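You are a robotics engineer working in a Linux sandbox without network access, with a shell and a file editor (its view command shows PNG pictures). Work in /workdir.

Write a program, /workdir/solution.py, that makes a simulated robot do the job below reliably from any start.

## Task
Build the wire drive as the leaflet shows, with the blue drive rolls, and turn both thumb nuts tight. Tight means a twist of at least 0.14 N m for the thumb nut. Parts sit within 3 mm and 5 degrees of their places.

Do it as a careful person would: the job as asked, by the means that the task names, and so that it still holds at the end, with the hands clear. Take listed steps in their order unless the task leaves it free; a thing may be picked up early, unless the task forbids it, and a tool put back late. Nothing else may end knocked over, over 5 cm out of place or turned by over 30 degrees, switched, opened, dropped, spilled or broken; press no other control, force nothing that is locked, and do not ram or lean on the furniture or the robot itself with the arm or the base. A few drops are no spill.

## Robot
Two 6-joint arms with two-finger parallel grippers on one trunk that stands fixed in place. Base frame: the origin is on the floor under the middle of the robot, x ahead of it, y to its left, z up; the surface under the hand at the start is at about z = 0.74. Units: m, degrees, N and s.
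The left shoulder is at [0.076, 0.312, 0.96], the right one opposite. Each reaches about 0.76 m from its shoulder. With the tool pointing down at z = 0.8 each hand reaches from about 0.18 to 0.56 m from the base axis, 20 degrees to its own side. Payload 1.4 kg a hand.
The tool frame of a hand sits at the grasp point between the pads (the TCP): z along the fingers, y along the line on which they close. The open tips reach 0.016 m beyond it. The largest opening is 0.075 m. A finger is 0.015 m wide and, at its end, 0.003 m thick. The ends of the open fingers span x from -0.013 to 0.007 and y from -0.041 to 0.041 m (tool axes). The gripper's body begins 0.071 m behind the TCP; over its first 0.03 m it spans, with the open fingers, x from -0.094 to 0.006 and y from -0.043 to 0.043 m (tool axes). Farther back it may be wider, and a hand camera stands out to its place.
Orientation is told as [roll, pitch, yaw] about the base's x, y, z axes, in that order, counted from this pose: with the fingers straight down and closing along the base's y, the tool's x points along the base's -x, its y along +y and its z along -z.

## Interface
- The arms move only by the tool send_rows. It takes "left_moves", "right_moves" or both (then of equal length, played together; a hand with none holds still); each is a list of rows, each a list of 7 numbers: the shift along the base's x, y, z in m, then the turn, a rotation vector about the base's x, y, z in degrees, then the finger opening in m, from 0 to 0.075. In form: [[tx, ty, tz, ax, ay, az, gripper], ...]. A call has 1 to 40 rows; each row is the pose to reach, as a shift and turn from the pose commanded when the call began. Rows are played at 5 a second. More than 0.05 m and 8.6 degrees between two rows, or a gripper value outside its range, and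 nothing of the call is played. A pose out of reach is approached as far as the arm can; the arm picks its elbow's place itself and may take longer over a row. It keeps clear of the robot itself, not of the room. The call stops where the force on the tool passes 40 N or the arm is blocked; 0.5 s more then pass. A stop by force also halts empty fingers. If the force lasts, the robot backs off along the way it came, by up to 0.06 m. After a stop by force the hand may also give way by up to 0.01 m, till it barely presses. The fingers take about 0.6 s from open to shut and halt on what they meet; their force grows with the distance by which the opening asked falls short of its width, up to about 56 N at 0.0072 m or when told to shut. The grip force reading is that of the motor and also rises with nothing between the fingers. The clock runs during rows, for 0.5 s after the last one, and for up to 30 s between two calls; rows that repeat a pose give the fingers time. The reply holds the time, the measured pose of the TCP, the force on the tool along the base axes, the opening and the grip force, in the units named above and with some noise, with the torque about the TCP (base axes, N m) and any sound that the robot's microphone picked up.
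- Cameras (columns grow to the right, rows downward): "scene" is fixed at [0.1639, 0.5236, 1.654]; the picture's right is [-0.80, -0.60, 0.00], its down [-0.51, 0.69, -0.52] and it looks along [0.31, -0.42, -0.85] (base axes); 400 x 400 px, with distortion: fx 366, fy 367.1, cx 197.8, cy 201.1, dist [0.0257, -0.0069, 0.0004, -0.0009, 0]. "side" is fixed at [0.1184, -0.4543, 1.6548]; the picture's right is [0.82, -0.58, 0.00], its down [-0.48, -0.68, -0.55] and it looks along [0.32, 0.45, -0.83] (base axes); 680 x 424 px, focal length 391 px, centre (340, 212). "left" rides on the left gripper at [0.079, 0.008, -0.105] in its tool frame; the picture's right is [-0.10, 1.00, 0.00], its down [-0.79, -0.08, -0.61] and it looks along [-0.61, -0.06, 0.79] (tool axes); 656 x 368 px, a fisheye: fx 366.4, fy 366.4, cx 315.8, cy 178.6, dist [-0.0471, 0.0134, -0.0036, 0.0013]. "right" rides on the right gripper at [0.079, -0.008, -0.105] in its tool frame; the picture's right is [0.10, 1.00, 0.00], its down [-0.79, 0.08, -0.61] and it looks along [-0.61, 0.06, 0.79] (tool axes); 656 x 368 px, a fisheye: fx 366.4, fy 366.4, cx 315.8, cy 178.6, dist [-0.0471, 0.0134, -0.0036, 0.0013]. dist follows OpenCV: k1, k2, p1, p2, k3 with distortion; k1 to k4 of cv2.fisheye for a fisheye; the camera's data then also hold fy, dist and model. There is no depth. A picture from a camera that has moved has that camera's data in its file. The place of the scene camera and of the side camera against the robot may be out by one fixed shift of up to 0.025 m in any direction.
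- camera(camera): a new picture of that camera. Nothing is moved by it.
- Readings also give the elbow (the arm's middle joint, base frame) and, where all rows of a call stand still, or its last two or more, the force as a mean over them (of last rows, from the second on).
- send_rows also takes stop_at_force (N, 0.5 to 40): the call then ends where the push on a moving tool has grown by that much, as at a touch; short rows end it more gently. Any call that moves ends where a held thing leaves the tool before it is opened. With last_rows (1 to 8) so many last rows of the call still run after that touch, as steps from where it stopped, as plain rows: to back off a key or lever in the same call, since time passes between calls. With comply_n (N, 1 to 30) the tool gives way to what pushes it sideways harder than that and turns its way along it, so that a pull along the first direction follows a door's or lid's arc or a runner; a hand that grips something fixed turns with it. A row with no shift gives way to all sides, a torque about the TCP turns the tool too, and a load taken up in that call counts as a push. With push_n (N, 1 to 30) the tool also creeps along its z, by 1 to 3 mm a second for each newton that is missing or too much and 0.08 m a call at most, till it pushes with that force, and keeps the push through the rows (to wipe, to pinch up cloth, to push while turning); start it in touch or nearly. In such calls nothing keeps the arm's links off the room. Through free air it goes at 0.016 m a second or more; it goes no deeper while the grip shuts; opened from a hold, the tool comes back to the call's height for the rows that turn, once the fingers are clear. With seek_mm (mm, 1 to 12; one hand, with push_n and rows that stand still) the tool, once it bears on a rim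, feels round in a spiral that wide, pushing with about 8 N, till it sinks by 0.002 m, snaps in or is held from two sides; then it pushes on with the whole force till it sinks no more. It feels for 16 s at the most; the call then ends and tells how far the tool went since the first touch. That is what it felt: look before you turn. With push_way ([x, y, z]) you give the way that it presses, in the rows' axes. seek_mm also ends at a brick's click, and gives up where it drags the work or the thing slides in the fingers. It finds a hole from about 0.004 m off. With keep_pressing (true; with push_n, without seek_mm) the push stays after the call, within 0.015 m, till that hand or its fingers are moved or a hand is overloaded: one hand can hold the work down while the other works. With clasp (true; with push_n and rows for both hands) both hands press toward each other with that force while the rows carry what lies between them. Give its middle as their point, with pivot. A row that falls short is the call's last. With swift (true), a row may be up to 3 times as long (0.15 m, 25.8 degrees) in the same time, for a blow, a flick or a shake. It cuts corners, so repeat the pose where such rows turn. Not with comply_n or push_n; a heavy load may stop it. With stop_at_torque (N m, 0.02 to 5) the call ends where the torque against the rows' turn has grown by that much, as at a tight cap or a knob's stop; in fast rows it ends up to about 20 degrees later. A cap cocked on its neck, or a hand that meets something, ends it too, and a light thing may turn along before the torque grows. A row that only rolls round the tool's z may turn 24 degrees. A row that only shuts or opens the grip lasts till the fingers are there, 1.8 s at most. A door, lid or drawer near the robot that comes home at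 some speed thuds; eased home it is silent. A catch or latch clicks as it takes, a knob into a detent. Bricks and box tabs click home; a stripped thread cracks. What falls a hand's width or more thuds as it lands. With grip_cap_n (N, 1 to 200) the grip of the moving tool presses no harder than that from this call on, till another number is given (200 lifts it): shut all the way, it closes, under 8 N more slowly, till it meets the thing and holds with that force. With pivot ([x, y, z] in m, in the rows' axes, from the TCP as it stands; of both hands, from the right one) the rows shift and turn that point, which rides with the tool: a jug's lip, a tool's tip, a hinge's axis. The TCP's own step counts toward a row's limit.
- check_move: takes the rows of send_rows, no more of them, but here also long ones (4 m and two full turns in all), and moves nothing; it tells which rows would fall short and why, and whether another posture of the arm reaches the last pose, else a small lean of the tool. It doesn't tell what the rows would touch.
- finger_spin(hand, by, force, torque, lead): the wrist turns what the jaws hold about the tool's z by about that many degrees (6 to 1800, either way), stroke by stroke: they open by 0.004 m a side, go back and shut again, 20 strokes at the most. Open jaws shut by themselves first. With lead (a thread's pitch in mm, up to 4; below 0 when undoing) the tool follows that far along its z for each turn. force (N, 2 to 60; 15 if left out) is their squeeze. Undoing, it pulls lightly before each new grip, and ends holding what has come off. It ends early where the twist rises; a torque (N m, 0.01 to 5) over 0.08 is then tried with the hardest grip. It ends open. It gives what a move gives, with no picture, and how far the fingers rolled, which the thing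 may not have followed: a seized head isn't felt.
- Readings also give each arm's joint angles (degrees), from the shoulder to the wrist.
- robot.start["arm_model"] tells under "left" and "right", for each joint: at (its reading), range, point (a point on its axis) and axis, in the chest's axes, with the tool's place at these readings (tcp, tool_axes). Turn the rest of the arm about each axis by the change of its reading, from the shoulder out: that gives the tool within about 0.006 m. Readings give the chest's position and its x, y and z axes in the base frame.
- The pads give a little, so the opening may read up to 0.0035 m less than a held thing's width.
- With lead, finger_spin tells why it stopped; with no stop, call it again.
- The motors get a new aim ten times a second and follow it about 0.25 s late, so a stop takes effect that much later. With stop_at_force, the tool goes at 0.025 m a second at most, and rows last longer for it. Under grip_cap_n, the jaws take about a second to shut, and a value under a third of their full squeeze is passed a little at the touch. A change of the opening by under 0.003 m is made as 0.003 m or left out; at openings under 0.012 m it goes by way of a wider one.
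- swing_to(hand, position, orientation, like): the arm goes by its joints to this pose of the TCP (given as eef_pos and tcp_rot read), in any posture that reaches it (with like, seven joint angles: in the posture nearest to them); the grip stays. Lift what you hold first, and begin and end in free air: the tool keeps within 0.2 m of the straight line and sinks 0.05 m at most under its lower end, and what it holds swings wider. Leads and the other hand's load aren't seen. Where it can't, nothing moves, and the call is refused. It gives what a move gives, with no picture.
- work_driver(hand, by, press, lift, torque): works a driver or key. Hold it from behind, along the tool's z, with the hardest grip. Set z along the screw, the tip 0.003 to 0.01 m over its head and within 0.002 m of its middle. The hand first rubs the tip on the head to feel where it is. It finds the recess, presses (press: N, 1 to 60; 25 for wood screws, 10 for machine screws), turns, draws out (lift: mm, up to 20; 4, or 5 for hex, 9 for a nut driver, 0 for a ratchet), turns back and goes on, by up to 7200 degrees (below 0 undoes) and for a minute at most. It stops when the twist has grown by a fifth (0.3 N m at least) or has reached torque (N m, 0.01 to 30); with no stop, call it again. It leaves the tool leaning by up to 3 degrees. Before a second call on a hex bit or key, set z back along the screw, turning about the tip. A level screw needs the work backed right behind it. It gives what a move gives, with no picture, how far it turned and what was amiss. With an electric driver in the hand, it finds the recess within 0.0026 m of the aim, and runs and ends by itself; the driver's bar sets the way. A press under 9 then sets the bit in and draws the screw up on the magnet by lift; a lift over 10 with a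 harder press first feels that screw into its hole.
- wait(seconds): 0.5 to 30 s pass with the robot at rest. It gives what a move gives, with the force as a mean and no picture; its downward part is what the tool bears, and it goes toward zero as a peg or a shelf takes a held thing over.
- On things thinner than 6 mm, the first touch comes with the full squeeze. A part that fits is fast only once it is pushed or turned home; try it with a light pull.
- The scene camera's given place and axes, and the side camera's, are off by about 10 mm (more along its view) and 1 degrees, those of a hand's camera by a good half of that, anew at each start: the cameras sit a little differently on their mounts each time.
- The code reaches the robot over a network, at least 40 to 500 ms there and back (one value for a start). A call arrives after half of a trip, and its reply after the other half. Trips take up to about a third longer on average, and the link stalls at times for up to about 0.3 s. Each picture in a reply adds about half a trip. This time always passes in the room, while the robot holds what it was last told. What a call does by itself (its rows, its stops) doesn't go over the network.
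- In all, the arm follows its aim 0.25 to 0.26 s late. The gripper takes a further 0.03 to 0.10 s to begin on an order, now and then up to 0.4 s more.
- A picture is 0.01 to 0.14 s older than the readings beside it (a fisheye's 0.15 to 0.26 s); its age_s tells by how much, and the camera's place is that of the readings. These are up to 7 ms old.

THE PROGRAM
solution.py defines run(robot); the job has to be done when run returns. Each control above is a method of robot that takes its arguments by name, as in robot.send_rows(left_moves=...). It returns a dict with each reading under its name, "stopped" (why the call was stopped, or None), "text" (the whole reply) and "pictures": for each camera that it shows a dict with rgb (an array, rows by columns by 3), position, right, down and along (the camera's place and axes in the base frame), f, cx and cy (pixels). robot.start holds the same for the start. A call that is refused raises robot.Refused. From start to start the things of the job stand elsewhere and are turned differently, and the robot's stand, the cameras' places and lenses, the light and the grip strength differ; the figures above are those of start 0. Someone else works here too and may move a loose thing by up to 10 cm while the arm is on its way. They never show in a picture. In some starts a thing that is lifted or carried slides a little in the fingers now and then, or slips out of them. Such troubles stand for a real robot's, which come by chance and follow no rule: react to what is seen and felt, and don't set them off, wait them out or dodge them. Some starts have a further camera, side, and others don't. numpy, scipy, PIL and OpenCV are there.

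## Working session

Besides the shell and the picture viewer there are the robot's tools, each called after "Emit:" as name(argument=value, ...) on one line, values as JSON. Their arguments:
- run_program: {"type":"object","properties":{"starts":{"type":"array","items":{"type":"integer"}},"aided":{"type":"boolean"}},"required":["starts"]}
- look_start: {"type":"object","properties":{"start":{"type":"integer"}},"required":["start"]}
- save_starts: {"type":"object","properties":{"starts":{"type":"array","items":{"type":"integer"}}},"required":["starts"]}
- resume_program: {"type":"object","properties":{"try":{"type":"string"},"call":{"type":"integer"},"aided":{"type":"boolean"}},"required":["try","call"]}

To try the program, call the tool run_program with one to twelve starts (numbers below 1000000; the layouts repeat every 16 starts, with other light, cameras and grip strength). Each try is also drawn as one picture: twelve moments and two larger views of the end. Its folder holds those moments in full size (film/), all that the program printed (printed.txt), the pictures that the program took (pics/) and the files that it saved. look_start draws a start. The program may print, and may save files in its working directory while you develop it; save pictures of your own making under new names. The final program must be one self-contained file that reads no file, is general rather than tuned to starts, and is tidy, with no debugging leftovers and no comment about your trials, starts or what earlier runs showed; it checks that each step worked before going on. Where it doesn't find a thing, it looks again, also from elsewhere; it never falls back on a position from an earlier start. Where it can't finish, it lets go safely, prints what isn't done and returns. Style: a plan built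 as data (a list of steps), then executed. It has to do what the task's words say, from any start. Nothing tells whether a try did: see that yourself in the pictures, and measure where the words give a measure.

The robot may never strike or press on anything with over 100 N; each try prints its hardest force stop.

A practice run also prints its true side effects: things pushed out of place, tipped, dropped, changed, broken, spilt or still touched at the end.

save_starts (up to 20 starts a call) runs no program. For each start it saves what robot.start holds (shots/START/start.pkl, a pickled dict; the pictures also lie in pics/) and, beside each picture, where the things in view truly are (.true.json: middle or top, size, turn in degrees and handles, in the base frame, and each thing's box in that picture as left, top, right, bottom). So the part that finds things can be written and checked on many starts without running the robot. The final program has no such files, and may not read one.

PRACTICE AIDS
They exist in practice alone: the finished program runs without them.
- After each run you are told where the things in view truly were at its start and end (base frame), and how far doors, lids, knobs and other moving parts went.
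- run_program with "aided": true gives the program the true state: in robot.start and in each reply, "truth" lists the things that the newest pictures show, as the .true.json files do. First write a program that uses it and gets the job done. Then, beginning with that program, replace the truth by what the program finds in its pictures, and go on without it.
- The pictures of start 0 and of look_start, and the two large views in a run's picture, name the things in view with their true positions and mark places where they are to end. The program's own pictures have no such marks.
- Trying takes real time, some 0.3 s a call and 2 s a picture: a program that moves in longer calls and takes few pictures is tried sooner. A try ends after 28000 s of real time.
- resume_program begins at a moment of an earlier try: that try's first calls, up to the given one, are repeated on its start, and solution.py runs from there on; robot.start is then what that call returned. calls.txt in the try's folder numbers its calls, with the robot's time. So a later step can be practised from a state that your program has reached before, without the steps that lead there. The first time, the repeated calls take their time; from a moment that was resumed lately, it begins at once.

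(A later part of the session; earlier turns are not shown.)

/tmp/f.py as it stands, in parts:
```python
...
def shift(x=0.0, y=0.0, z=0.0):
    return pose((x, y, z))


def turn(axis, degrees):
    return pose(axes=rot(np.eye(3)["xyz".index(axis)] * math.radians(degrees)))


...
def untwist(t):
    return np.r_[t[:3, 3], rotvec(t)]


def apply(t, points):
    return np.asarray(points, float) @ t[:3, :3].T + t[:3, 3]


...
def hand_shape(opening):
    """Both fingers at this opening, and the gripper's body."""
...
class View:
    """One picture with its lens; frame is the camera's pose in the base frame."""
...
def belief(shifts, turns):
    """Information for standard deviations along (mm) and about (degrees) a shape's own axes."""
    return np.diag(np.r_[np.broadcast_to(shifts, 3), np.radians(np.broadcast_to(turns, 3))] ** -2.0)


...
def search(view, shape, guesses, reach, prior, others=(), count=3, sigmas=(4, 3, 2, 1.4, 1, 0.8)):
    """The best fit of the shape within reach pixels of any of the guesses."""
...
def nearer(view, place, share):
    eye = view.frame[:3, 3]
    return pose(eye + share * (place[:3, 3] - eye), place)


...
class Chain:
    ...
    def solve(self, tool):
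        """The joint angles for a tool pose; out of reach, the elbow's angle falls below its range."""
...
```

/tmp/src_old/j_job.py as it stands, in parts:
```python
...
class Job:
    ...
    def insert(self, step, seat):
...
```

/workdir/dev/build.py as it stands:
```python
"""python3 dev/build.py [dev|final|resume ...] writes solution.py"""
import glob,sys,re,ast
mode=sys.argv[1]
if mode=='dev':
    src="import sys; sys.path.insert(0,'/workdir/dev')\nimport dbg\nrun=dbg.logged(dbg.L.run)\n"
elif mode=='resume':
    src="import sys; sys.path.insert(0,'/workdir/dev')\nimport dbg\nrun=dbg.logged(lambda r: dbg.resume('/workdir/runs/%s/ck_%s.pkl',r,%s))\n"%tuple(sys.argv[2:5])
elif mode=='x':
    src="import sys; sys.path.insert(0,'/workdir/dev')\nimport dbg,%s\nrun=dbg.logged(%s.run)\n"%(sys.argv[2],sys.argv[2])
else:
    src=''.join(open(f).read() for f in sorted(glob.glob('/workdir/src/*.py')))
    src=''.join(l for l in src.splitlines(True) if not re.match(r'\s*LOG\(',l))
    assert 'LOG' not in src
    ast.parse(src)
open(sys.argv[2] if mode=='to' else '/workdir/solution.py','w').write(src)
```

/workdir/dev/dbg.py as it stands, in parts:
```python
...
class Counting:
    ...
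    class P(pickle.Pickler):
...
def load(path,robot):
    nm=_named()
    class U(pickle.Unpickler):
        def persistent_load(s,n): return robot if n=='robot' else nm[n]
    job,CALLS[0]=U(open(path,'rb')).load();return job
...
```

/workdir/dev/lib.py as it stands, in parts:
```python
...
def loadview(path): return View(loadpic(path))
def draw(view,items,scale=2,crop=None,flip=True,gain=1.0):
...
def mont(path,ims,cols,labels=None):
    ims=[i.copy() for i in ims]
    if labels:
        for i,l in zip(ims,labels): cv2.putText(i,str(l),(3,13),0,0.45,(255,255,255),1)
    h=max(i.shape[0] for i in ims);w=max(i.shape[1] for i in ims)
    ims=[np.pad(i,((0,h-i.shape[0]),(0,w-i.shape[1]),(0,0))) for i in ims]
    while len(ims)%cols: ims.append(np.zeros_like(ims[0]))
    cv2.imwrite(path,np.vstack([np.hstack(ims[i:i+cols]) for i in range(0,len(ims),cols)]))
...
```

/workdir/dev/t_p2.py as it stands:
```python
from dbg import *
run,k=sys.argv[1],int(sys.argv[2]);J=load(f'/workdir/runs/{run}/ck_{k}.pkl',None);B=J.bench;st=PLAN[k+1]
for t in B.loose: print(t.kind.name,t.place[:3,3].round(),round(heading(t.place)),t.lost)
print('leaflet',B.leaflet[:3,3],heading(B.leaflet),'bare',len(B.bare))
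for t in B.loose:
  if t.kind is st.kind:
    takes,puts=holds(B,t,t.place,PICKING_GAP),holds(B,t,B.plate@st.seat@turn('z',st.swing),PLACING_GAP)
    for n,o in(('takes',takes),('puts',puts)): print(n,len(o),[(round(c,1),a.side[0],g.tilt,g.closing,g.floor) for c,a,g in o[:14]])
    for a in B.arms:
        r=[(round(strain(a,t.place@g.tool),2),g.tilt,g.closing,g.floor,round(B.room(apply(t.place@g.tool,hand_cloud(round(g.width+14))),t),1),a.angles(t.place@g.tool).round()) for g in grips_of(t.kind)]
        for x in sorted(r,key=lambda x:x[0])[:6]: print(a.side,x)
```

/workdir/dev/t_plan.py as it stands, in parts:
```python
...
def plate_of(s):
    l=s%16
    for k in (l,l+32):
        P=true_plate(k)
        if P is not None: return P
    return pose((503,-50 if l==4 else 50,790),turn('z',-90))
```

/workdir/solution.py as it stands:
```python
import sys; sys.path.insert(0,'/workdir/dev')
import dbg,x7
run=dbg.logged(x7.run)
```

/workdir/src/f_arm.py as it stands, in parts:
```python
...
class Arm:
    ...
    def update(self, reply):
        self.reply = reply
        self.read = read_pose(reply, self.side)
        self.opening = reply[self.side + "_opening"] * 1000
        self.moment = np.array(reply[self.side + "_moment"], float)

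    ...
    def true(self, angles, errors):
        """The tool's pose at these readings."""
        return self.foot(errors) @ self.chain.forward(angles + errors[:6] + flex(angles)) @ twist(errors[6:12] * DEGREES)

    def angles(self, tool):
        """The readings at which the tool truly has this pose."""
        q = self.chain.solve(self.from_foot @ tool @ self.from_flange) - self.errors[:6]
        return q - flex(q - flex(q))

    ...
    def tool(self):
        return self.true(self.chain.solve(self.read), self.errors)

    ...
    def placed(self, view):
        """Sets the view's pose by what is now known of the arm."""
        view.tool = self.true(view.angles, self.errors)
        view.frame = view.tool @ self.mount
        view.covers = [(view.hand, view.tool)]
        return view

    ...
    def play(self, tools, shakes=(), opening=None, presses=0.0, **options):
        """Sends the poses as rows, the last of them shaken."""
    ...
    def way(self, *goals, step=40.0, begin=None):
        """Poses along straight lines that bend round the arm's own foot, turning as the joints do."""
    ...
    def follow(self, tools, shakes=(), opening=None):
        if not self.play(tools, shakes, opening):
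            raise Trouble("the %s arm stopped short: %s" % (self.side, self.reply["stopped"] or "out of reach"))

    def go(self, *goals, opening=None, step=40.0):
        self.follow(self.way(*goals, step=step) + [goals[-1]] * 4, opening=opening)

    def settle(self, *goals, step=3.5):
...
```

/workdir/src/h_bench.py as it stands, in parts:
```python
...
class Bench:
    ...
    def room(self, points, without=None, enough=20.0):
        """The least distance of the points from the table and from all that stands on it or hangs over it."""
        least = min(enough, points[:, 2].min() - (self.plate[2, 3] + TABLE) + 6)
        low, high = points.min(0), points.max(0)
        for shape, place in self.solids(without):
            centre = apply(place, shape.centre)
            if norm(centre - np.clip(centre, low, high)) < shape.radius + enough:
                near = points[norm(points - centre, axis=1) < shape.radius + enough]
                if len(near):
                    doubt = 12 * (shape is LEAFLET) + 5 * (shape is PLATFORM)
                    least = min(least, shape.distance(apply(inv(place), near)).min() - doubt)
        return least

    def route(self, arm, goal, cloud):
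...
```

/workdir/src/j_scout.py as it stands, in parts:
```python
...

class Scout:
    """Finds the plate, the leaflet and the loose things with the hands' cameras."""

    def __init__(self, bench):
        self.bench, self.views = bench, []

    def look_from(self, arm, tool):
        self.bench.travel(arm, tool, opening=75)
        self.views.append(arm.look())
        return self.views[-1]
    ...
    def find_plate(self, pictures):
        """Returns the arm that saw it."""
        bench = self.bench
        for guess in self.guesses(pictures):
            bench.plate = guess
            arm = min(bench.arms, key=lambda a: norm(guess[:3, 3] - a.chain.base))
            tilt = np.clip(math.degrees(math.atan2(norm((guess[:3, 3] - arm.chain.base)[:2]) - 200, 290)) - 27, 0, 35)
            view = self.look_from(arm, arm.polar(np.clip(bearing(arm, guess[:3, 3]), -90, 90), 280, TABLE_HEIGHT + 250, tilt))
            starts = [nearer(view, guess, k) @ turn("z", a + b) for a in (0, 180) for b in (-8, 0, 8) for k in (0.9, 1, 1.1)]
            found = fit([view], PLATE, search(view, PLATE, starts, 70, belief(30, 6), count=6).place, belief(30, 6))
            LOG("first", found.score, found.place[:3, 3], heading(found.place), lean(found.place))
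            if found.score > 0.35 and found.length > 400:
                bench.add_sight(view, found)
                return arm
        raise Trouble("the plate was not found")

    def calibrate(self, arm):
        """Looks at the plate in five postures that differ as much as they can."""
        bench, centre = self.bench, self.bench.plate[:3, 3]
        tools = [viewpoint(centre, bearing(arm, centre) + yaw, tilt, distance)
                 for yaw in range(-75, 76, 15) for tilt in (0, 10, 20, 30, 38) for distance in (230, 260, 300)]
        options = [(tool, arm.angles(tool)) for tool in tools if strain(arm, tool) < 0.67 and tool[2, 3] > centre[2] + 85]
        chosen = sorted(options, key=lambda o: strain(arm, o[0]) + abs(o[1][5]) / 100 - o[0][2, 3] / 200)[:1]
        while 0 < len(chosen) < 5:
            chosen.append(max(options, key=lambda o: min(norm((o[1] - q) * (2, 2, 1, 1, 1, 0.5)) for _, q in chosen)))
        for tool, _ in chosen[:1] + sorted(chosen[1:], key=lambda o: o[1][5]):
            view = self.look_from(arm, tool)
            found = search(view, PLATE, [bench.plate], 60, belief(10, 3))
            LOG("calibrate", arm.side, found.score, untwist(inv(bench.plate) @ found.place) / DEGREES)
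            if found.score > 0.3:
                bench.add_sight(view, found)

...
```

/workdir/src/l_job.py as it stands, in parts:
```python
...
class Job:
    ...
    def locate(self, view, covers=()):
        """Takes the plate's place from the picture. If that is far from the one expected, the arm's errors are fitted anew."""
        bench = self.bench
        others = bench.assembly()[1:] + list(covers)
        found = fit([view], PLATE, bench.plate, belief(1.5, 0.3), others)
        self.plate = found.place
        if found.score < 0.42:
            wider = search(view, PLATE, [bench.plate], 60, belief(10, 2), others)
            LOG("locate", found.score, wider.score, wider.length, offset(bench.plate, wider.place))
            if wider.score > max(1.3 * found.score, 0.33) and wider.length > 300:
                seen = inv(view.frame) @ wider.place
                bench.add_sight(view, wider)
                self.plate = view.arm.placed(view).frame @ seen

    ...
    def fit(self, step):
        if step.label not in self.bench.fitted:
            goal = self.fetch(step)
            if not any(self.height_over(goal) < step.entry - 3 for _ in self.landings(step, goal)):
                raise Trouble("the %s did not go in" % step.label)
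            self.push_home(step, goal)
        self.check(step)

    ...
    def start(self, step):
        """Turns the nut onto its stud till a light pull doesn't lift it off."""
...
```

Emit:
run_program(starts=[109])

```text
start 109: the program ran to its end; ended at 53 s after 31 calls; force stops 0; side effects: none; picture: runs/041_start109/film.png
truly, at the start (base frame, m): small gear middle [0.348, 0.1, 0.749], turned -65.0 degrees; large gear middle [0.392, 0.266, 0.75], turned -116.0 degrees; drive roll middle [0.393, -0.082, 0.746], turned -59.0 degrees; left-hand pressure arm middle [0.59, 0.384, 0.761], turned -55.0 degrees; tensioner middle [0.573, -0.065, 0.752], turned -81.0 degrees; large gear middle [0.485, 0.405, 0.75], turned -87.0 degrees; drive roll middle [0.549, -0.303, 0.746], turned -101.0 degrees; right-hand pressure arm middle [0.606, 0.237, 0.761], turned -119.0 degrees; tensioner middle [0.754, -0.217, 0.752], turned -99.0 degrees; middle wire guide middle [0.416, 0.145, 0.757], turned -77.0 degrees; inlet guide middle [0.478, 0.304, 0.757], turned -83.0 degrees; thumb nut middle [0.621, -0.138, 0.747], turned -77.0 degrees; thumb nut middle [0.338, -0.249, 0.747], turned -77.0 degrees; drive roll middle [0.463, -0.215, 0.746], turned -90.0 degrees; drive roll middle [0.538, -0.14, 0.746], turned -90.0 degrees
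truly, at the end (base frame, m): small gear middle [0.348, 0.1, 0.749], turned -65.0 degrees; large gear middle [0.392, 0.266, 0.75], turned -116.0 degrees; drive roll middle [0.393, -0.082, 0.746], turned -59.0 degrees; left-hand pressure arm middle [0.59, 0.384, 0.761], turned -55.0 degrees; tensioner middle [0.573, -0.065, 0.752], turned -81.0 degrees; large gear middle [0.485, 0.405, 0.75], turned -87.0 degrees; drive roll middle [0.549, -0.303, 0.746], turned -101.0 degrees; right-hand pressure arm middle [0.606, 0.237, 0.761], turned -119.0 degrees; tensioner middle [0.754, -0.217, 0.752], turned -99.0 degrees; middle wire guide middle [0.416, 0.145, 0.757], turned -77.0 degrees; inlet guide middle [0.478, 0.304, 0.757], turned -83.0 degrees; thumb nut middle [0.621, -0.138, 0.747], turned -77.0 degrees; thumb nut middle [0.338, -0.249, 0.747], turned -77.0 degrees; drive roll middle [0.538, -0.14, 0.746], turned -90.0 degrees; drive roll middle [0.463, -0.215, 0.746], turned -90.0 degrees
```

```bash
cd /workdir; grep -v settled runs/041_start109/out.txt
```

```text
go     t 0.00 age 0.25 0.59 [37.8 32.5 74.8 52.3 89.7  0.3] moved 1.05 cmd-read [ 0.19  0.84 -0.67 -0.6  -0.32 -0.38] tilt  20 pitch -4.0 dxyz [-2.9  8.3  5.6]
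wait   t 0.00 age 0.23 0.58 [37.8 32.5 74.8 52.3 89.7  0.3] moved 1.07 cmd-read [ 0.18  0.84 -0.67 -0.59 -0.32 -0.37] tilt  20 pitch -4.0 dxyz [-3.   8.5  5.3]
settle t 0.00 age 0.25 0.58 [38.1 33.  74.7 51.6 89.5  0. ] moved 1.09 cmd-read [-0.11  0.36 -0.55  0.13 -0.13 -0.15] tilt  21 pitch -4.0 dxyz [-3.8  9.4  5.7]

go     t 0.00 age 0.24 0.35 [ 16.7  53.4  49.9  69.2  52.9 -79.1] moved 2.1 cmd-read [-0.1   1.47 -1.6   0.68 -0.9  -0.46] tilt   7 pitch -8.2 dxyz [-6.6  5.   8.1]
wait   t 0.00 age 0.24 0.28 [ 16.7  53.4  49.9  69.2  52.9 -79.1] moved 2.08 cmd-read [-0.1   1.45 -1.56  0.68 -0.89 -0.46] tilt   7 pitch 0.7 dxyz [7.3 8.3 8.3]
settle t 0.00 age 0.23 0.27 [ 16.4  54.1  49.8  69.   52.1 -79.6] moved 2.18 cmd-read [ 0.14  0.76 -1.46  0.87 -0.11  0.08] tilt   7 pitch 1.6 dxyz [9.5 4.8 7.4]

go     t 0.00 age 0.24 0.56 [ 37.7  15.5 116.1  10.6  88.5  -0.3] moved 1.26 cmd-read [ 0.28 -0.56  0.29 -0.45  0.73  0.3 ] tilt  38 pitch -3.7 dxyz [-5.2  7.2 12. ]
wait   t 0.00 age 0.26 0.56 [ 37.7  15.5 116.1  10.6  88.5  -0.2] moved 1.19 cmd-read [ 0.27 -0.55  0.28 -0.45  0.72  0.3 ] tilt  38 pitch -3.7 dxyz [-5.4  7.2 12.1]
settle t 0.00 age 0.26 0.55 [ 38.   15.1 116.4  10.2  89.2   0.1] moved 1.02 cmd-read [-0.01 -0.13 -0.03 -0.07  0.06 -0.09] tilt  38 pitch -3.7 dxyz [-6.1  7.7 12.5]

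go     t 0.00 age 0.24 0.60 [ 57.6  34.9  83.   41.8 122.7  58.2] moved 0.33 cmd-read [ 0.07  0.87 -0.9   1.03  0.37  0.67] tilt  20 pitch -2.5 dxyz [-12.8  10.4   4.8]
wait   t 0.00 age 0.24 0.60 [ 57.7  34.9  83.   41.8 122.7  58.2] moved 0.2 cmd-read [ 0.06  0.86 -0.89  1.05  0.37  0.67] tilt  20 pitch -2.3 dxyz [-12.8  11.    4.8]
settle t 0.00 age 0.24 0.60 [ 57.7  35.7  82.2  42.8 123.1  58.8] moved 0.12 cmd-read [-0.    0.09 -0.1   0.07  0.02  0.09] tilt  19 pitch -2.3 dxyz [-13.7  12.1   4.4]

go     t 0.00 age 0.23 0.61 [ 55.7  57.5  35.1  78.6 118.9  75.1] moved 0.67 cmd-read [-0.17  0.08  1.46 -0.59 -0.38  0.27] tilt   9 pitch -2.5 dxyz [-15.7  13.2   0.8]
wait   t 0.00 age 0.25 0.61 [ 55.7  57.5  35.1  78.6 118.9  75.1] moved 0.66 cmd-read [-0.15  0.06  1.45 -0.61 -0.38  0.27] tilt   9 pitch -2.6 dxyz [-15.7  13.    1. ]
settle t 0.00 age 0.26 0.61 [ 55.5  57.7  36.5  78.1 118.6  75.1] moved 0.69 cmd-read [ 0.02 -0.14  0.06 -0.16 -0.02  0.21] tilt   8 pitch -2.6 dxyz [-14.7  12.2   0.2]
```

```bash
cd /workdir; cat > dev/t_c10.py <<'EOF'
import sys;sys.path.insert(0,'dev')
import dbg
from t_plan import *
J=dbg.load('runs/039_start109/ck_0.pkl',None);a=J.bench.arms[1];P=plate_of(109);G=a.lens.frame
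print('mount',untwist(inv(G)@a.mount)/DEGREES, 'left',untwist(inv(J.bench.arms[0].lens.frame)@J.bench.arms[0].mount)/DEGREES)
ims=[];lab=[]
p41=sorted(glob.glob('runs/041_start109/pics/*_right.json'));print([p.split('/')[-1] for p in p41])
p39=sorted(glob.glob('runs/039_start109/pics/0*_right.json'));print([p.split('/')[-1] for p in p39])
for f in [p39[2],p41[4],p39[3],p41[7]]:
    v=loadview(f[:-5]);read=v.given@inv(G);q=a.chain.solve(read);v.tool=read;v.frame=v.tool@a.mount
    r=search(v,PLATE,[P@shift(x,y,z) for x in(-20,20) for y in (-20,20) for z in (-20,0,20)],110,belief(10,3),count=12);r=fit([v],PLATE,r.place,belief(10,3))
    T=P@inv(r.place)@v.tool
    print(f,q.round(1),r.score,untwist(T@inv(read))[3:]*57.3,(T-read)[:3,3])
    ims.append(draw(v,[(PLATE,r.place)],scale=1.5 and 2));lab.append(f[5:])
mont('v/a.png',[cv2.resize(i,None,fx=0.75,fy=0.75,interpolation=cv2.INTER_AREA) for i in ims],2,lab)
EOF
python3 dev/t_c10.py
```

```text
mount [-0.99 -4.6   5.37  0.09 -0.28 -0.08] left [-8.25 -2.4  -8.94 -0.28  0.7   0.03]
['000_right.json', '004_right.json', '006_right.json', '009_right.json', '011_right.json', '014_right.json', '016_right.json', '019_right.json', '021_right.json', '024_right.json', '026_right.json', '029_right.json', '031_right.json', '034_right.json', '036_right.json', '039_right.json']
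['000_right.json', '035_right.json', '038_right.json', '040_right.json', '043_right.json', '045_right.json', '048_right.json', '050_right.json', '053_right.json', '055_right.json', '064_right.json', '077_right.json']
runs/039_start109/pics/038_right.json [ 20.4  63.   29.4  85.1  61.4 -72.2] 0.1610341095111467 [ 0.77 -6.03 -0.83] [22.85 19.97 29.66]
runs/041_start109/pics/011_right.json [ 16.7  53.4  49.9  69.2  52.9 -79.1] 0.648294086997028 [ 1.03 -6.59  3.47] [-1.34  7.68  5.28]
runs/039_start109/pics/040_right.json [ 36.9  16.3 116.8  14.5  88.6   2.5] 0.5060606751505701 [-2.03 -1.49  3.65] [-23.12  -7.75 -10.37]
runs/041_start109/pics/019_right.json [ 37.7  15.5 116.1  10.6  88.5  -0.3] 0.563865834991038 [ 0.14 -4.7   3.43] [-5.22  7.19 12.02]
```

View /workdir/v/a.png

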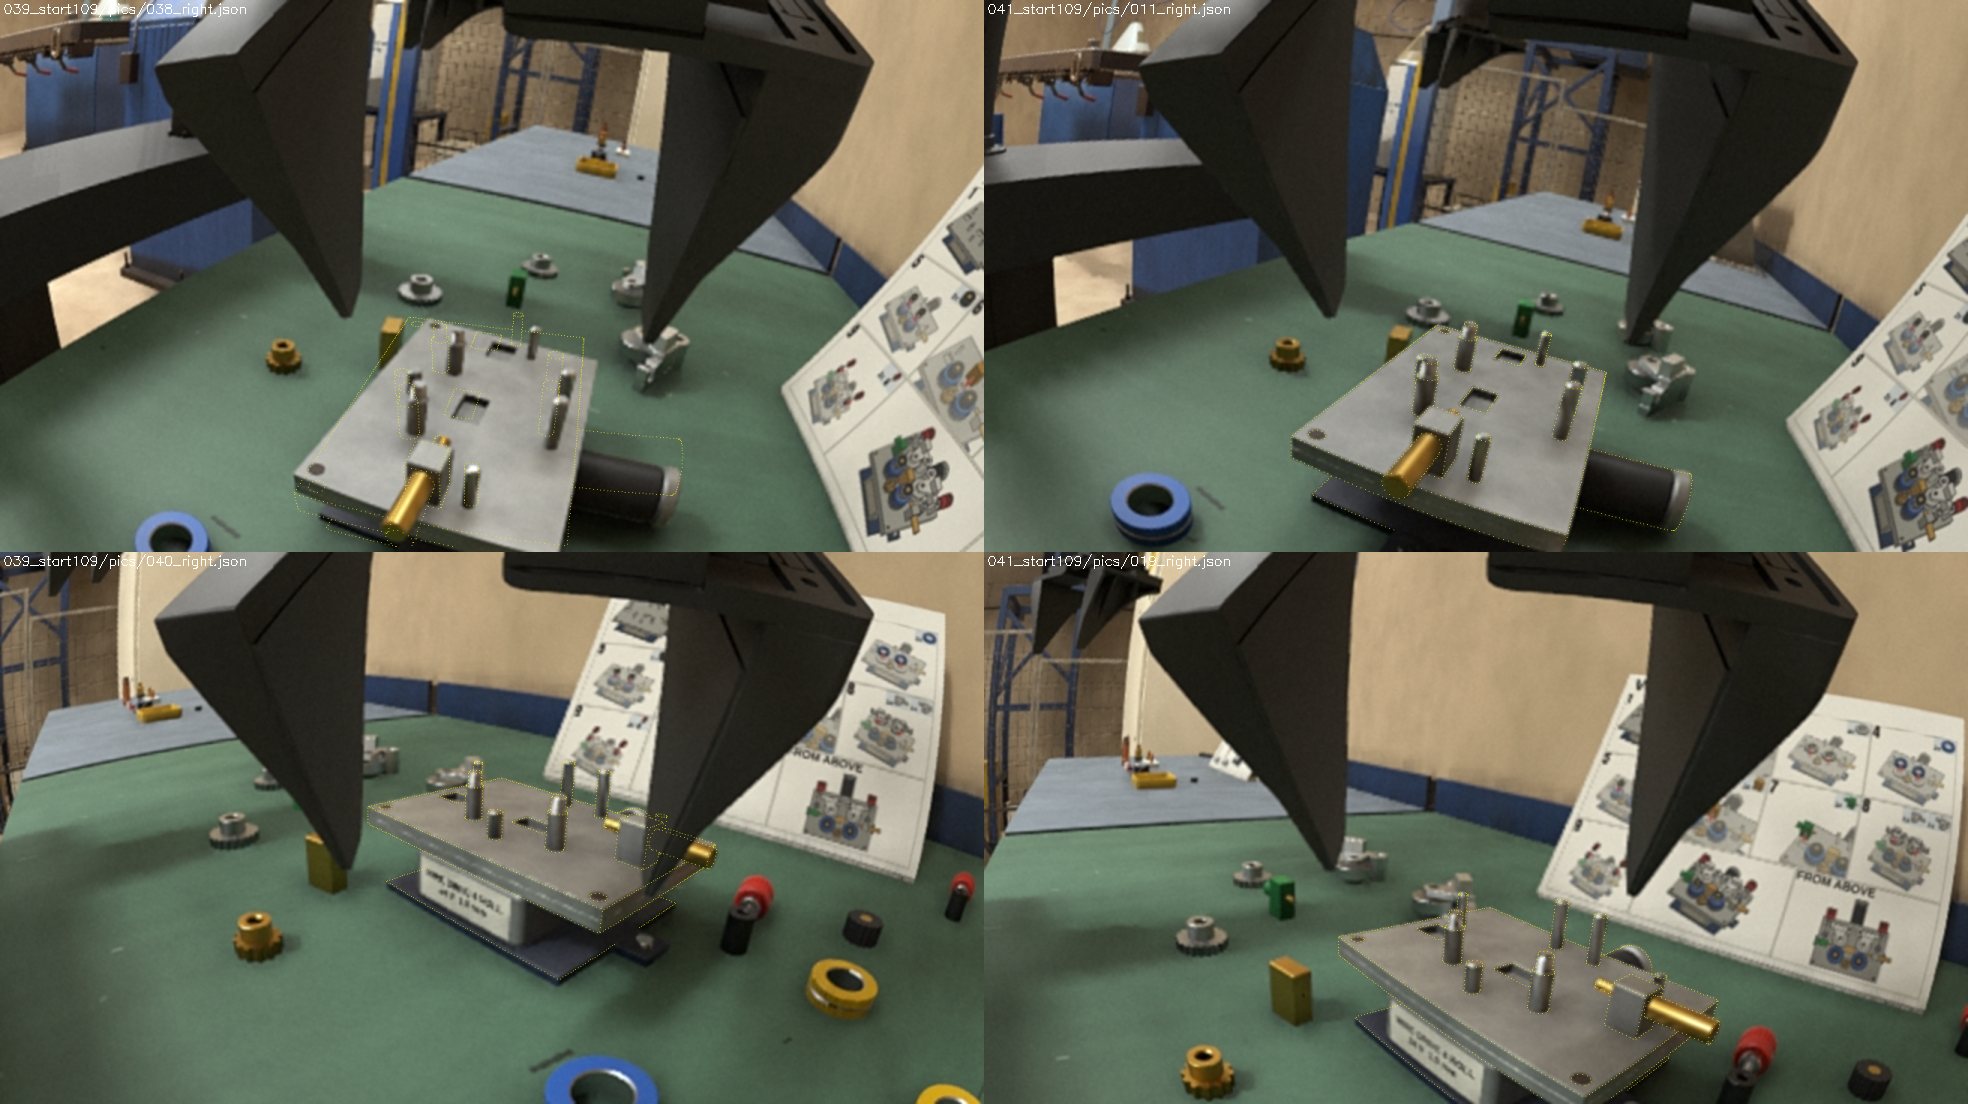

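```bash
cd /workdir; ls runs/039_start109 | grep -v '^s[0-9]' ; cat > dev/x8.py <<'EOF'
from dbg import *
import dbg
def run(robot):
    J=dbg.load('/workdir/runs/039_start109/ck_0.pkl',robot);B=J.bench;P=plate_of(109);arm=B.arms[1]
    print(robot.start['text'])
    arm.update(robot.start)
    def probe(tag):
        before=arm.read
        r=robot.camera(camera='right');arm.read=View(r['pictures']['right']).given@inv(arm.lens.frame)
        v=View(r['pictures']['right']);v.arm,v.angles,v.hand=arm,arm.chain.solve(arm.read),hand_shape(round(arm.opening));arm.placed(v)
        f=search(v,PLATE,[P@shift(x,y,z) for x in(-20,20) for y in (-20,20) for z in (-20,0,20)],110,belief(10,3),count=8);f=fit([v],PLATE,f.place,belief(10,3))
        T=P@inv(f.place)@v.tool;d=arm.chain.solve(T)-v.angles
        print(tag,'%.2f'%f.score,v.angles.round(1),'moved',norm((before-arm.read)[:3,3]).round(2),'tilt %3.0f'%(180-v.angles[1:4].sum()),'rot',untwist(T@inv(arm.read))[3:]*57.3,'dxyz',(T-arm.read)[:3,3].round(1))
    probe('now')
    for i in range(2):
        r=robot.wait(seconds=1);arm.update(r);print(r['text']);probe('wait')
EOF
python3 dev/build.py x x8
```

```text
calls.txt
ck_0.pkl
ck_1.pkl
ck_2.pkl
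ck_3.pkl
film
film.png
out.txt
pics
printed.txt
solution.py
```

Emit:
resume_program(try="039_start109", call=31)

```text
start 109: the program ran to its end; ended at 71 s after 5 calls; force stops 0; side effects: none; picture: runs/042_start109/film.png
truly, at the start (base frame, m): small gear middle [0.348, 0.1, 0.749], turned -65.0 degrees; large gear middle [0.392, 0.266, 0.75], turned -116.0 degrees; drive roll middle [0.393, -0.082, 0.746], turned -59.0 degrees; left-hand pressure arm middle [0.59, 0.384, 0.761], turned -55.0 degrees; tensioner middle [0.573, -0.065, 0.752], turned -81.0 degrees; large gear middle [0.485, 0.405, 0.75], turned -87.0 degrees; drive roll middle [0.549, -0.303, 0.746], turned -101.0 degrees; right-hand pressure arm middle [0.606, 0.237, 0.761], turned -119.0 degrees; tensioner middle [0.754, -0.217, 0.752], turned -99.0 degrees; middle wire guide middle [0.416, 0.145, 0.757], turned -77.0 degrees; inlet guide middle [0.478, 0.304, 0.757], turned -83.0 degrees; thumb nut middle [0.621, -0.138, 0.747], turned -77.0 degrees; thumb nut middle [0.338, -0.249, 0.747], turned -77.0 degrees; drive roll middle [0.463, -0.215, 0.746], turned -90.0 degrees; drive roll middle [0.538, -0.14, 0.746], turned -90.0 degrees
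truly, at the end (base frame, m): small gear middle [0.348, 0.1, 0.749], turned -65.0 degrees; large gear middle [0.392, 0.266, 0.75], turned -116.0 degrees; drive roll middle [0.393, -0.082, 0.746], turned -59.0 degrees; left-hand pressure arm middle [0.59, 0.384, 0.761], turned -55.0 degrees; tensioner middle [0.573, -0.065, 0.752], turned -81.0 degrees; large gear middle [0.485, 0.405, 0.75], turned -87.0 degrees; drive roll middle [0.549, -0.303, 0.746], turned -101.0 degrees; right-hand pressure arm middle [0.606, 0.237, 0.761], turned -119.0 degrees; tensioner middle [0.754, -0.217, 0.752], turned -99.0 degrees; middle wire guide middle [0.416, 0.145, 0.757], turned -77.0 degrees; inlet guide middle [0.478, 0.304, 0.757], turned -83.0 degrees; thumb nut middle [0.621, -0.138, 0.747], turned -77.0 degrees; thumb nut middle [0.338, -0.249, 0.747], turned -77.0 degrees; drive roll middle [0.538, -0.14, 0.746], turned -90.0 degrees; drive roll middle [0.463, -0.215, 0.746], turned -90.0 degrees
```

```bash
cd /workdir; cat runs/042_start109/out.txt | cut -c1-220
```

```text
time_s: 64.6
left_eef_pos: [0.271, 0.474, 0.9901]
left_tcp_rot: [-0.1, -1.1, 37.3]
left_contact_force: [-0.8, -0.6, -0.6]
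left_mean force: [-0.5, -0.88, -0.67]
left_moment: [0.05, 0.03, 0.03]
left_opening: 0.0751
left_gripper_force: 0.1
left_joint angles: [-39.3, 8.9, 0.0, 92.5, 77.5, 89.9, -1.9]
left_elbow: [0.107, 0.3392, 1.2211]
right_eef_pos: [0.381, -0.052, 0.8629]
right_tcp_rot: [2.9, -32.3, 34.0]
right_contact_force: [-0.6, -0.5, -0.8]
right_mean force: [0.25, -0.25, -0.53]
right_moment: [0.0, 0.03, 0.02]
right_opening: 0.0751
right_gripper_force: 0.2
right_joint angles: [36.9, 16.4, 0.0, 116.8, 14.5, 88.6, 2.4]
right_elbow: [0.1358, -0.2431, 1.213]
right joints allow a turn about the tool's z of: [120.0, -120.0]
chest position: [-0.0001, -0.0001, 0.9601]
chest axes: [[1.0, 0.0, 0.0], [0.0, 1.0, 0.0], [0.0, 0.0, 1.0]]
now 0.58 [ 37.   16.3 116.8  14.5  88.7   2.5] moved 0.88 tilt  32 rot [-2.02 -1.46  3.68] dxyz [-22.9  -7.8 -10.6]
time_s: 67.6
left_eef_pos: [0.271, 0.4741, 0.9902]
left_tcp_rot: [-0.1, -1.1, 37.3]
left_contact_force: [-1.5, -1.1, -0.6]
left_mean force: [-0.56, -0.64, -0.19]
left_moment: [-0.04, 0.03, -0.01]
left_opening: 0.0751
left_gripper_force: 0.0
left_joint angles: [-39.3, 9.0, 0.0, 92.4, 77.5, 89.9, -2.0]
left_elbow: [0.107, 0.3392, 1.2211]
right_eef_pos: [0.3837, -0.0496, 0.8661]
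right_tcp_rot: [2.9, -32.9, 34.0]
right_contact_force: [-0.4, -0.5, 0.0]
right_mean force: [-0.15, -0.66, -0.4]
right_moment: [-0.02, 0.02, 0.02]
right_opening: 0.0751
right_gripper_force: 0.0
right_joint angles: [36.9, 16.4, 0.0, 116.2, 14.5, 88.6, 2.4]
right_elbow: [0.1358, -0.2431, 1.213]
chest position: [-0.0001, -0.0001, 0.9601]
chest axes: [[1.0, 0.0, 0.0], [0.0, 1.0, 0.0], [0.0, 0.0, 1.0]]
wait 0.57 [ 37.   16.3 116.4  14.5  88.6   2.5] moved 1.0 tilt  33 rot [ 0.28 -4.57  3.54] dxyz [-4.5  7.3 10.8]
time_s: 70.5
left_eef_pos: [0.2711, 0.4742, 0.9902]
left_tcp_rot: [-0.1, -1.1, 37.3]
left_contact_force: [-0.1, -0.1, -0.3]
left_mean force: [-0.64, -0.62, -0.45]
left_moment: [0.01, 0.01, 0.03]
left_opening: 0.0751
left_gripper_force: 0.0
left_joint angles: [-39.3, 9.0, 0.0, 92.4, 77.5, 89.9, -2.0]
left_elbow: [0.107, 0.3392, 1.2211]
right_eef_pos: [0.384, -0.0493, 0.8665]
right_tcp_rot: [2.9, -32.9, 34.0]
right_contact_force: [-0.2, -0.7, -0.4]
right_mean force: [-0.65, -0.33, -0.54]
right_moment: [-0.03, 0.05, 0.05]
right_opening: 0.0751
right_gripper_force: 0.0
right_joint angles: [36.9, 16.4, 0.0, 116.1, 14.5, 88.7, 2.4]
right_elbow: [0.1349, -0.2429, 1.213]
chest position: [-0.0001, -0.0001, 0.9601]
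chest axes: [[1.0, 0.0, 0.0], [0.0, 1.0, 0.0], [0.0, 0.0, 1.0]]
wait 0.57 [ 37.   16.2 116.3  14.5  88.7   2.5] moved 1.05 tilt  33 rot [ 0.3  -4.6   3.53] dxyz [-4.5  7.3 10.7]
```

```bash
cd /workdir; cat > dev/x8.py <<'EOF'
from dbg import *
import dbg
def run(robot):
    J=dbg.load('/workdir/runs/039_start109/ck_0.pkl',robot);B=J.bench;P=plate_of(109);arm=B.arms[1]
    arm.update(robot.start);arm.command=arm.read;arm.lead=np.zeros(6);arm.asked=75
    q0=arm.chain.solve(arm.read);A=arm.true(q0,arm.errors)
    goal=arm.true(np.array([37.,16.3,116.3,14.5,88.7,2.5]),arm.errors)
    def trace(n):
        for i in range(n):
            r=robot.camera(camera='right');read=View(r['pictures']['right']).given@inv(arm.lens.frame)
            print('   ',r['text'][:0],arm.chain.solve(read).round(1),read[:3,3].round(1))
    for g in (goal,A,goal):
        tools=arm.way(g)
        print(len(tools),[arm.angles(t).round().tolist() for t in tools])
        arm.play(tools);print('end',arm.reply['time_s'],arm.chain.solve(arm.read).round(1),arm.read[:3,3].round(1),'cmd',arm.command[:3,3].round(1))
        trace(12)
        arm.update(robot.wait(seconds=1));print('rest',arm.reply['time_s'],arm.chain.solve(arm.read).round(1),arm.read[:3,3].round(1))
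EOF
python3 dev/build.py x x8
```

```text
(no output)
```

Emit:
resume_program(try="039_start109", call=29)

```text
start 109: the program ran to its end; ended at 77 s after 42 calls; force stops 0; side effects: none; picture: runs/043_start109/film.png
truly, at the start (base frame, m): small gear middle [0.348, 0.1, 0.749], turned -65.0 degrees; large gear middle [0.392, 0.266, 0.75], turned -116.0 degrees; drive roll middle [0.393, -0.082, 0.746], turned -59.0 degrees; left-hand pressure arm middle [0.59, 0.384, 0.761], turned -55.0 degrees; tensioner middle [0.573, -0.065, 0.752], turned -81.0 degrees; large gear middle [0.485, 0.405, 0.75], turned -87.0 degrees; drive roll middle [0.549, -0.303, 0.746], turned -101.0 degrees; right-hand pressure arm middle [0.606, 0.237, 0.761], turned -119.0 degrees; tensioner middle [0.754, -0.217, 0.752], turned -99.0 degrees; middle wire guide middle [0.416, 0.145, 0.757], turned -77.0 degrees; inlet guide middle [0.478, 0.304, 0.757], turned -83.0 degrees; thumb nut middle [0.621, -0.138, 0.747], turned -77.0 degrees; thumb nut middle [0.338, -0.249, 0.747], turned -77.0 degrees; drive roll middle [0.463, -0.215, 0.746], turned -90.0 degrees; drive roll middle [0.538, -0.14, 0.746], turned -90.0 degrees
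truly, at the end (base frame, m): small gear middle [0.348, 0.1, 0.749], turned -65.0 degrees; large gear middle [0.392, 0.266, 0.75], turned -116.0 degrees; drive roll middle [0.393, -0.082, 0.746], turned -59.0 degrees; left-hand pressure arm middle [0.59, 0.384, 0.761], turned -55.0 degrees; tensioner middle [0.573, -0.065, 0.752], turned -81.0 degrees; large gear middle [0.485, 0.405, 0.75], turned -87.0 degrees; drive roll middle [0.549, -0.303, 0.746], turned -101.0 degrees; right-hand pressure arm middle [0.606, 0.237, 0.761], turned -119.0 degrees; tensioner middle [0.754, -0.217, 0.752], turned -99.0 degrees; middle wire guide middle [0.416, 0.145, 0.757], turned -77.0 degrees; inlet guide middle [0.478, 0.304, 0.757], turned -83.0 degrees; thumb nut middle [0.621, -0.138, 0.747], turned -77.0 degrees; thumb nut middle [0.338, -0.249, 0.747], turned -77.0 degrees; drive roll middle [0.538, -0.14, 0.746], turned -90.0 degrees; drive roll middle [0.463, -0.215, 0.746], turned -90.0 degrees
```

```bash
cd /workdir; cat runs/043_start109/out.txt | cut -c1-520; tail -42 runs/043_start109/calls.txt | tr '\n' ';'
```

```text
10 [[22.0, 55.0, 46.0, 74.0, 64.0, -65.0], [24.0, 48.0, 57.0, 66.0, 67.0, -57.0], [25.0, 43.0, 67.0, 58.0, 70.0, -50.0], [27.0, 39.0, 75.0, 51.0, 72.0, -42.0], [29.0, 34.0, 83.0, 45.0, 75.0, -35.0], [30.0, 31.0, 90.0, 39.0, 78.0, -28.0], [32.0, 27.0, 97.0, 32.0, 80.0, -20.0], [33.0, 23.0, 104.0, 26.0, 83.0, -13.0], [35.0, 20.0, 110.0, 20.0, 86.0, -5.0], [37.0, 16.0, 116.0, 15.0, 89.0, 2.0]]
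end 63.4 [ 37.3  15.4 115.5  15.7  89.8   1.2] [385.2 -50.2 874.7] cmd [383.7 -49.  868.4]
     [ 37.4  15.3 115.9  15.7  89.8   1.2] [383.2 -51.1 873.5]
     [ 37.4  15.3 116.5  15.7  89.8   1.2] [380.3 -53.5 869.8]
     [ 37.4  15.3 116.9  15.7  89.8   1.2] [378.5 -54.6 868.1]
     [ 37.4  15.3 117.3  15.7  89.8   1.2] [376.4 -56.1 865.6]
     [ 37.4  15.3 116.9  15.9  89.8   1.3] [377.2 -55.1 867.3]
     [ 37.4  15.3 116.2  16.   89.8   1.4] [380.5 -52.9 871.1]
     [ 37.4  15.3 115.8  16.   89.8   1.4] [382.3 -51.4 872.9]
     [ 37.4  15.3 116.2  16.   89.8   1.4] [380.6 -52.6 871.1]
     [ 37.4  15.3 116.6  15.9  89.8   1.4] [378.8 -54.1 868.7]
     [ 37.4  15.3 116.8  16.   89.8   1.4] [377.8 -54.8 868. ]
     [ 37.4  15.2 116.8  16.   89.8   1.4] [378.  -54.7 868.4]
     [ 37.4  15.3 116.5  16.   89.8   1.4] [379.3 -53.7 869.6]
rest 66.0 [ 37.3  15.5 115.9  15.9  89.8   1.4] [382.3 -52.  871.7]
10 [[35.0, 20.0, 110.0, 20.0, 86.0, -5.0], [33.0, 23.0, 104.0, 26.0, 83.0, -13.0], [32.0, 27.0, 97.0, 32.0, 80.0, -20.0], [30.0, 31.0, 90.0, 39.0, 78.0, -28.0], [29.0, 34.0, 83.0, 45.0, 75.0, -35.0], [27.0, 39.0, 75.0, 51.0, 72.0, -42.0], [25.0, 43.0, 67.0, 58.0, 70.0, -50.0], [24.0, 48.0, 57.0, 66.0, 67.0, -57.0], [22.0, 55.0, 46.0, 74.0, 64.0, -65.0], [20.0, 64.0, 27.0, 86.0, 61.0, -72.0]]
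end 68.6 [ 20.5  62.9  26.7  86.   61.3 -72.3] [517.2 -83.  901.7] cmd [515.4 -84.2 891.1]
     [ 20.4  61.8  29.   85.2  61.3 -72.5] [515.4 -84.8 900.5]
     [ 20.4  62.1  29.1  85.3  61.3 -72.5] [514.2 -85.  897.7]
     [ 20.4  62.6  29.2  85.5  61.3 -72.4] [512.8 -85.4 893.7]
     [ 20.4  62.8  29.6  85.4  61.3 -72.5] [511.6 -86.4 889.6]
     [ 20.4  63.   29.6  85.7  61.3 -72.5] [510.7 -86.8 888.6]
     [ 20.4  63.1  29.3  85.9  61.3 -72.5] [510.7 -86.7 889.1]
     [ 20.4  63.1  29.5  85.6  61.3 -72.5] [511.2 -86.3 888.3]
     [ 20.4  63.4  29.   85.9  61.3 -72.5] [511.3 -86.6 887.3]
     [ 20.4  63.2  29.3  85.7  61.3 -72.5] [510.9 -86.4 887.9]
     [ 20.4  63.   29.   85.9  61.3 -72.5] [511.4 -86.3 890.8]
     [ 20.4  62.9  28.8  85.6  61.3 -72.5] [513.4 -85.7 892.2]
     [ 20.4  62.8  29.1  85.2  61.3 -72.5] [514.2 -85.3 892.1]
rest 71.2 [ 20.5  63.8  27.6  85.7  61.3 -72.4] [515.2 -83.9 890.5]
10 [[22.0, 55.0, 46.0, 74.0, 64.0, -65.0], [24.0, 48.0, 57.0, 66.0, 67.0, -57.0], [25.0, 43.0, 67.0, 58.0, 70.0, -50.0], [27.0, 39.0, 75.0, 51.0, 72.0, -42.0], [29.0, 34.0, 83.0, 45.0, 75.0, -35.0], [30.0, 31.0, 90.0, 39.0, 78.0, -28.0], [32.0, 27.0, 97.0, 32.0, 80.0, -20.0], [33.0, 23.0, 104.0, 26.0, 83.0, -13.0], [35.0, 20.0, 110.0, 20.0, 86.0, -5.0], [37.0, 16.0, 116.0, 15.0, 89.0, 2.0]]
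   !! 108 send_rows stopped in row 10 (right hand): the arm was blocked; the commanded pose is now the measured one ['stops so far: 1']
end 74.2 [ 37.3  15.6 116.4  15.9  89.6   1. ] [379.8 -53.5 868.1] cmd [379.8 -53.5 868.1]
     [ 37.3  15.4 116.6  15.9  89.5   1.1] [379.  -53.9 868.2]
     [ 37.4  15.4 116.9  15.9  89.6   1.1] [377.5 -55.  866.7]
     [ 37.3  15.4 117.2  15.8  89.5   1.1] [376.1 -56.2 865.1]
     [ 37.3  15.4 117.2  15.8  89.5   1.1] [376.  -56.3 864.9]
     [ 37.3  15.4 117.2  15.8  89.5   1.1] [376.4 -56.  865.3]
     [ 37.3  15.4 117.1  15.9  89.6   1.1] [376.6 -55.8 865.6]
     [ 37.3  15.4 117.1  15.9  89.6   1.1] [376.6 -55.8 865.6]
     [ 37.2  15.4 117.   15.9  89.5   1.1] [377.3 -56.2 865.9]
     [ 37.2  15.4 116.9  15.8  89.5   1.1] [378.2 -55.6 866.6]
     [ 37.3  15.4 116.9  15.8  89.5   1.1] [377.7 -55.3 866.4]
     [ 37.3  15.4 117.1  15.9  89.5   1.1] [376.9 -56.  865.6]
     [ 37.3  15.4 117.   15.9  89.5   1.1] [377.3 -55.8 866. ]
rest 76.8 [ 37.2  15.6 116.5  15.7  89.6   1. ] [380.2 -54.  868.2]
30 63.4 s send_rows;31 63.4 s camera;32 63.5 s camera;33 63.6 s camera;34 63.7 s camera;35 63.8 s camera;36 63.9 s camera;37 64.0 s camera;38 64.1 s camera;39 64.2 s camera;40 64.2 s camera;41 64.3 s camera;42 64.4 s camera;43 66.0 s wait;44 68.6 s send_rows;45 68.6 s camera;46 68.7 s camera;47 68.8 s camera;48 68.9 s camera;49 68.9 s camera;50 69.0 s camera;51 69.1 s camera;52 69.2 s camera;53 69.3 s camera;54 69.4 s camera;55 69.5 s camera;56 69.6 s camera;57 71.2 s wait;58 74.2 s send_rows;59 74.3 s camera;60 74.4 s camera;61 74.5 s camera;62 74.5 s camera;63 74.6 s camera;64 74.7 s camera;65 74.8 s camera;66 74.9 s camera;67 75.0 s camera;68 75.0 s camera;69 75.1 s camera;70 75.2 s camera;71 76.8 s wait;
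```

```bash
cd /workdir; grep -l "left the tool" runs/*/out.txt runs/*/printed.txt 2>/dev/null | tr '\n' ' '; for f in $(grep -l "left the tool" runs/0[23]*/out.txt); do echo == $f; grep -B7 -A6 "!!.*left the tool" $f | grep -E "WAY|left the tool|found|closed" | grep -v "stopped short" | cut -c1-210; done; grep -c "closed" runs/0[23]*/out.txt | awk -F: '{s+=$2} END {print "grasps", s}'
```

```text
runs/017_start1/out.txt runs/020_start4/out.txt runs/030_start51/out.txt runs/039_start100/out.txt runs/039_start103/out.txt runs/039_start109/out.txt == runs/020_start4/out.txt
   !! 215 send_rows stopped in row 17 (right hand): the held thing left the tool; the commanded pose is now the measured one ["right joints allow a turn about the tool's z of: [60.0, -180.0]", 'stops so far: 1,
   !! 220 send_rows stopped in row 16 (right hand): the held thing left the tool; the commanded pose is now the measured one ["right joints allow a turn about the tool's z of: [70.0, -170.0]", 'stops so far: 1,
   !! 224 send_rows stopped in row 14 (right hand): the held thing left the tool; the commanded pose is now the measured one ["right joints allow a turn about the tool's z of: [80.0, -150.0]", 'stops so far: 1,
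== runs/030_start51/out.txt
[62 141s] WAY left large gear [365. 162.] left 0.27 tilt 16 closing 330 10.2 
[67 154s] closed 20.60 21.30
   !! 68 send_rows stopped in row 7 (left hand): the held thing left the tool; the commanded pose is now the measured one []
[73 168s] found large gear 0.57 [365.95 183.31 739.56] 3.98
[73 168s] WAY left large gear [366. 183.] left 0.27 tilt 16 closing 330 10.2 
== runs/039_start100/out.txt
[108 290s] closed 38.90 40
   !! 109 send_rows stopped in row 11 (right hand): the held thing left the tool; the commanded pose is now the measured one ['heard: thud']
[113 300s] found blue drive roll 0.67 [ 419.71 -187.6   739.65] 0.00
[113 300s] WAY left blue roll [ 420. -188.] right 1.91 tilt 16 closing 15 2.0 
[403 1062s] closed 23.80 23.70
   !! 404 send_rows stopped in row 6 (left hand): the held thing left the tool; the commanded pose is now the measured one []
[408 1069s] found right pressure arm 0.53 [599.03 159.78 738.69] -94.70
[408 1069s] WAY right pressure arm [599. 160.] left 1.28 tilt 24 closing 90 30.0 RELAY [357. -42.]
== runs/039_start103/out.txt
[64 154s] closed 21.00 21.30
   !! 65 send_rows stopped in row 15 (left hand): the held thing left the tool; the commanded pose is now the measured one ['heard: thud']
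[69 164s] found large gear 0.56 [471.69 235.83 740.08] 1.99
[69 164s] WAY left large gear [369. 210.] left 0.33 tilt 16 closing 345 10.2 
== runs/039_start109/out.txt
[149 352s] closed 38.00 40
   !! 150 send_rows stopped in row 10 (right hand): the held thing left the tool; the commanded pose is now the measured one []
[156 367s] found blue drive roll 0.11 [ 917.46 -284.83  731.36] 0.42
[160 373s] found blue drive roll 0.45 [ 522.46 -270.56  738.65] 0.12
[160 373s] WAY right blue roll [ 522. -271.] right 2.50 tilt 24 closing 0 2.0 
grasps 278
```

```bash
cd /workdir; cp -r src bak/src_2; python3 - <<'EOF'
import re
def sub(f,a,b):
    s=open(f).read();assert s.count(a)==1,(f,a,s.count(a));open(f,'w').write(s.replace(a,b))
sub('src/f_arm.py','''        self.follow(self.way(*goals, step=step) + [goals[-1]] * 4, opening=opening)
''','''        """Goes there with gentle starts and stops, which don't set the arm swinging."""
        angles = [self.angles(tool) for tool in [self.aim] * 4 + self.way(*goals, step=step) + [goals[-1]] * 8]
        eased = [np.average(angles[k:k + 5], axis=0, weights=(1, 2, 3, 2, 1)) for k in range(len(angles) - 4)]
        self.follow([self.true(q, self.errors) for q in eased], opening=opening)
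''')
sub('src/h_bench.py','''        least = min(enough, points[:, 2].min() - (self.plate[2, 3] + TABLE) + 6)
''','''        table = min(self.plate[2, 3] + TABLE, math.inf if without is None else without.place[2, 3])
        least = min(enough, points[:, 2].min() - table + 6)
''')
sub('src/h_bench.py','''                    doubt = 12 * (shape is LEAFLET) + 5 * (shape is PLATFORM)
                    least = min(least, shape.distance(apply(inv(place), near)).min() - doubt)
''','''                    doubt = 12 * (shape is LEAFLET) + 5 * (shape is PLATFORM)
                    distance = shape.distance(apply(inv(place), near)).min()
                    least = min(least, max(distance - doubt, distance / 3 - doubt / 9))
''')
sub('src/j_scout.py','''class Scout:
''','''def plate_in(view, guess, others=()):
    """The plate as the picture shows it, some centimetres and degrees from the guess at the most."""
    starts = [nearer(view, guess, k) @ turn("z", a) for k in (0.9, 1, 1.1) for a in (-6, 0, 6)]
    return fit([view], PLATE, search(view, PLATE, starts, 70, belief(20, 5), others, 6).place, belief(20, 5), others)


class Scout:
''')
sub('src/j_scout.py','''            starts = [nearer(view, guess, k) @ turn("z", a + b) for a in (0, 180) for b in (-8, 0, 8) for k in (0.9, 1, 1.1)]
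            found = fit([view], PLATE, search(view, PLATE, starts, 70, belief(30, 6), count=6).place, belief(30, 6))
''','''            found = max((plate_in(view, guess @ turn("z", a)) for a in (0, 180)), key=lambda f: f.gain)
''')
sub('src/j_scout.py','''            found = search(view, PLATE, [bench.plate], 60, belief(10, 3))
''','''            found = plate_in(view, bench.plate)
''')
sub('src/j_scout.py','''            if found.score > 0.3:
''','''            if found.score > 0.38:
''')
sub('src/l_job.py','''            wider = search(view, PLATE, [bench.plate], 60, belief(10, 2), others)
''','''            wider = plate_in(view, bench.plate, others)
''')
EOF
grep -h "calibrate\|first" runs/03[019]*/out.txt | awk '{print ($3=="first")?$4:$5}' | sort -n | uniq -c | tr '\n' ';'; python3 dev/t_p2.py 039_start103 11 | head -12 | cut -c1-400
```

```text
      1 0.11;      1 0.24;      1 0.26;      1 0.44;      2 0.45;      2 0.46;      2 0.47;      3 0.48;      3 0.49;     13 0.50;      2 0.51;     10 0.52;      8 0.53;     19 0.54;     13 0.55;     21 0.56;     19 0.57;     13 0.58;     11 0.59;     15 0.60;      8 0.61;      6 0.62;      7 0.63;      6 0.64;      2 0.65;yellow drive roll [ 455. -222.  740.] 0 False
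yellow drive roll [ 532. -148.  739.] 0 False
right pressure arm [670. 189. 739.] -79 False
tensioner [ 613. -139.  738.] -92 False
tensioner [ 662. -251.  741.] -116 False
leaflet [753.01 155.93 739.62] -99.9944423760771 bare 161
takes 0 []
puts 36 [(np.float64(0.9), 'r', 32, 90, 30.0), (np.float64(1.2), 'r', 32, 90, 33.5), (np.float64(1.8), 'r', 40, 90, 30.0), (np.float64(1.8), 'r', 40, 90, 33.5), (np.float64(1.9), 'l', 40, 90, 30.0), (np.float64(2.0), 'l', 40, 90, 33.5), (np.float64(2.0), 'l', 32, 90, 30.0), (np.float64(2.3), 'r', 46, 180, 30.0), (np.float64(2.4), 'l', 32, 90, 33.5), (np.float64(2.4), 'r', 52, 180, 30.0), (np.float
left (0.0, 46, 90, 30.0, np.float64(-0.5), array([ 16.,  68.,  53.,  19., 111.,  19.]))
left (0.0, 46, 90, 33.5, np.float64(-1.7), array([ 16.,  67.,  53.,  19., 111.,  19.]))
left (0.0, 52, 90, 30.0, np.float64(-1.5), array([ 17.,  64.,  65.,   5., 114.,  18.]))
left (0.0, 52, 90, 33.5, np.float64(-0.4), array([ 17.,  64.,  64.,   6., 114.,  18.]))
```

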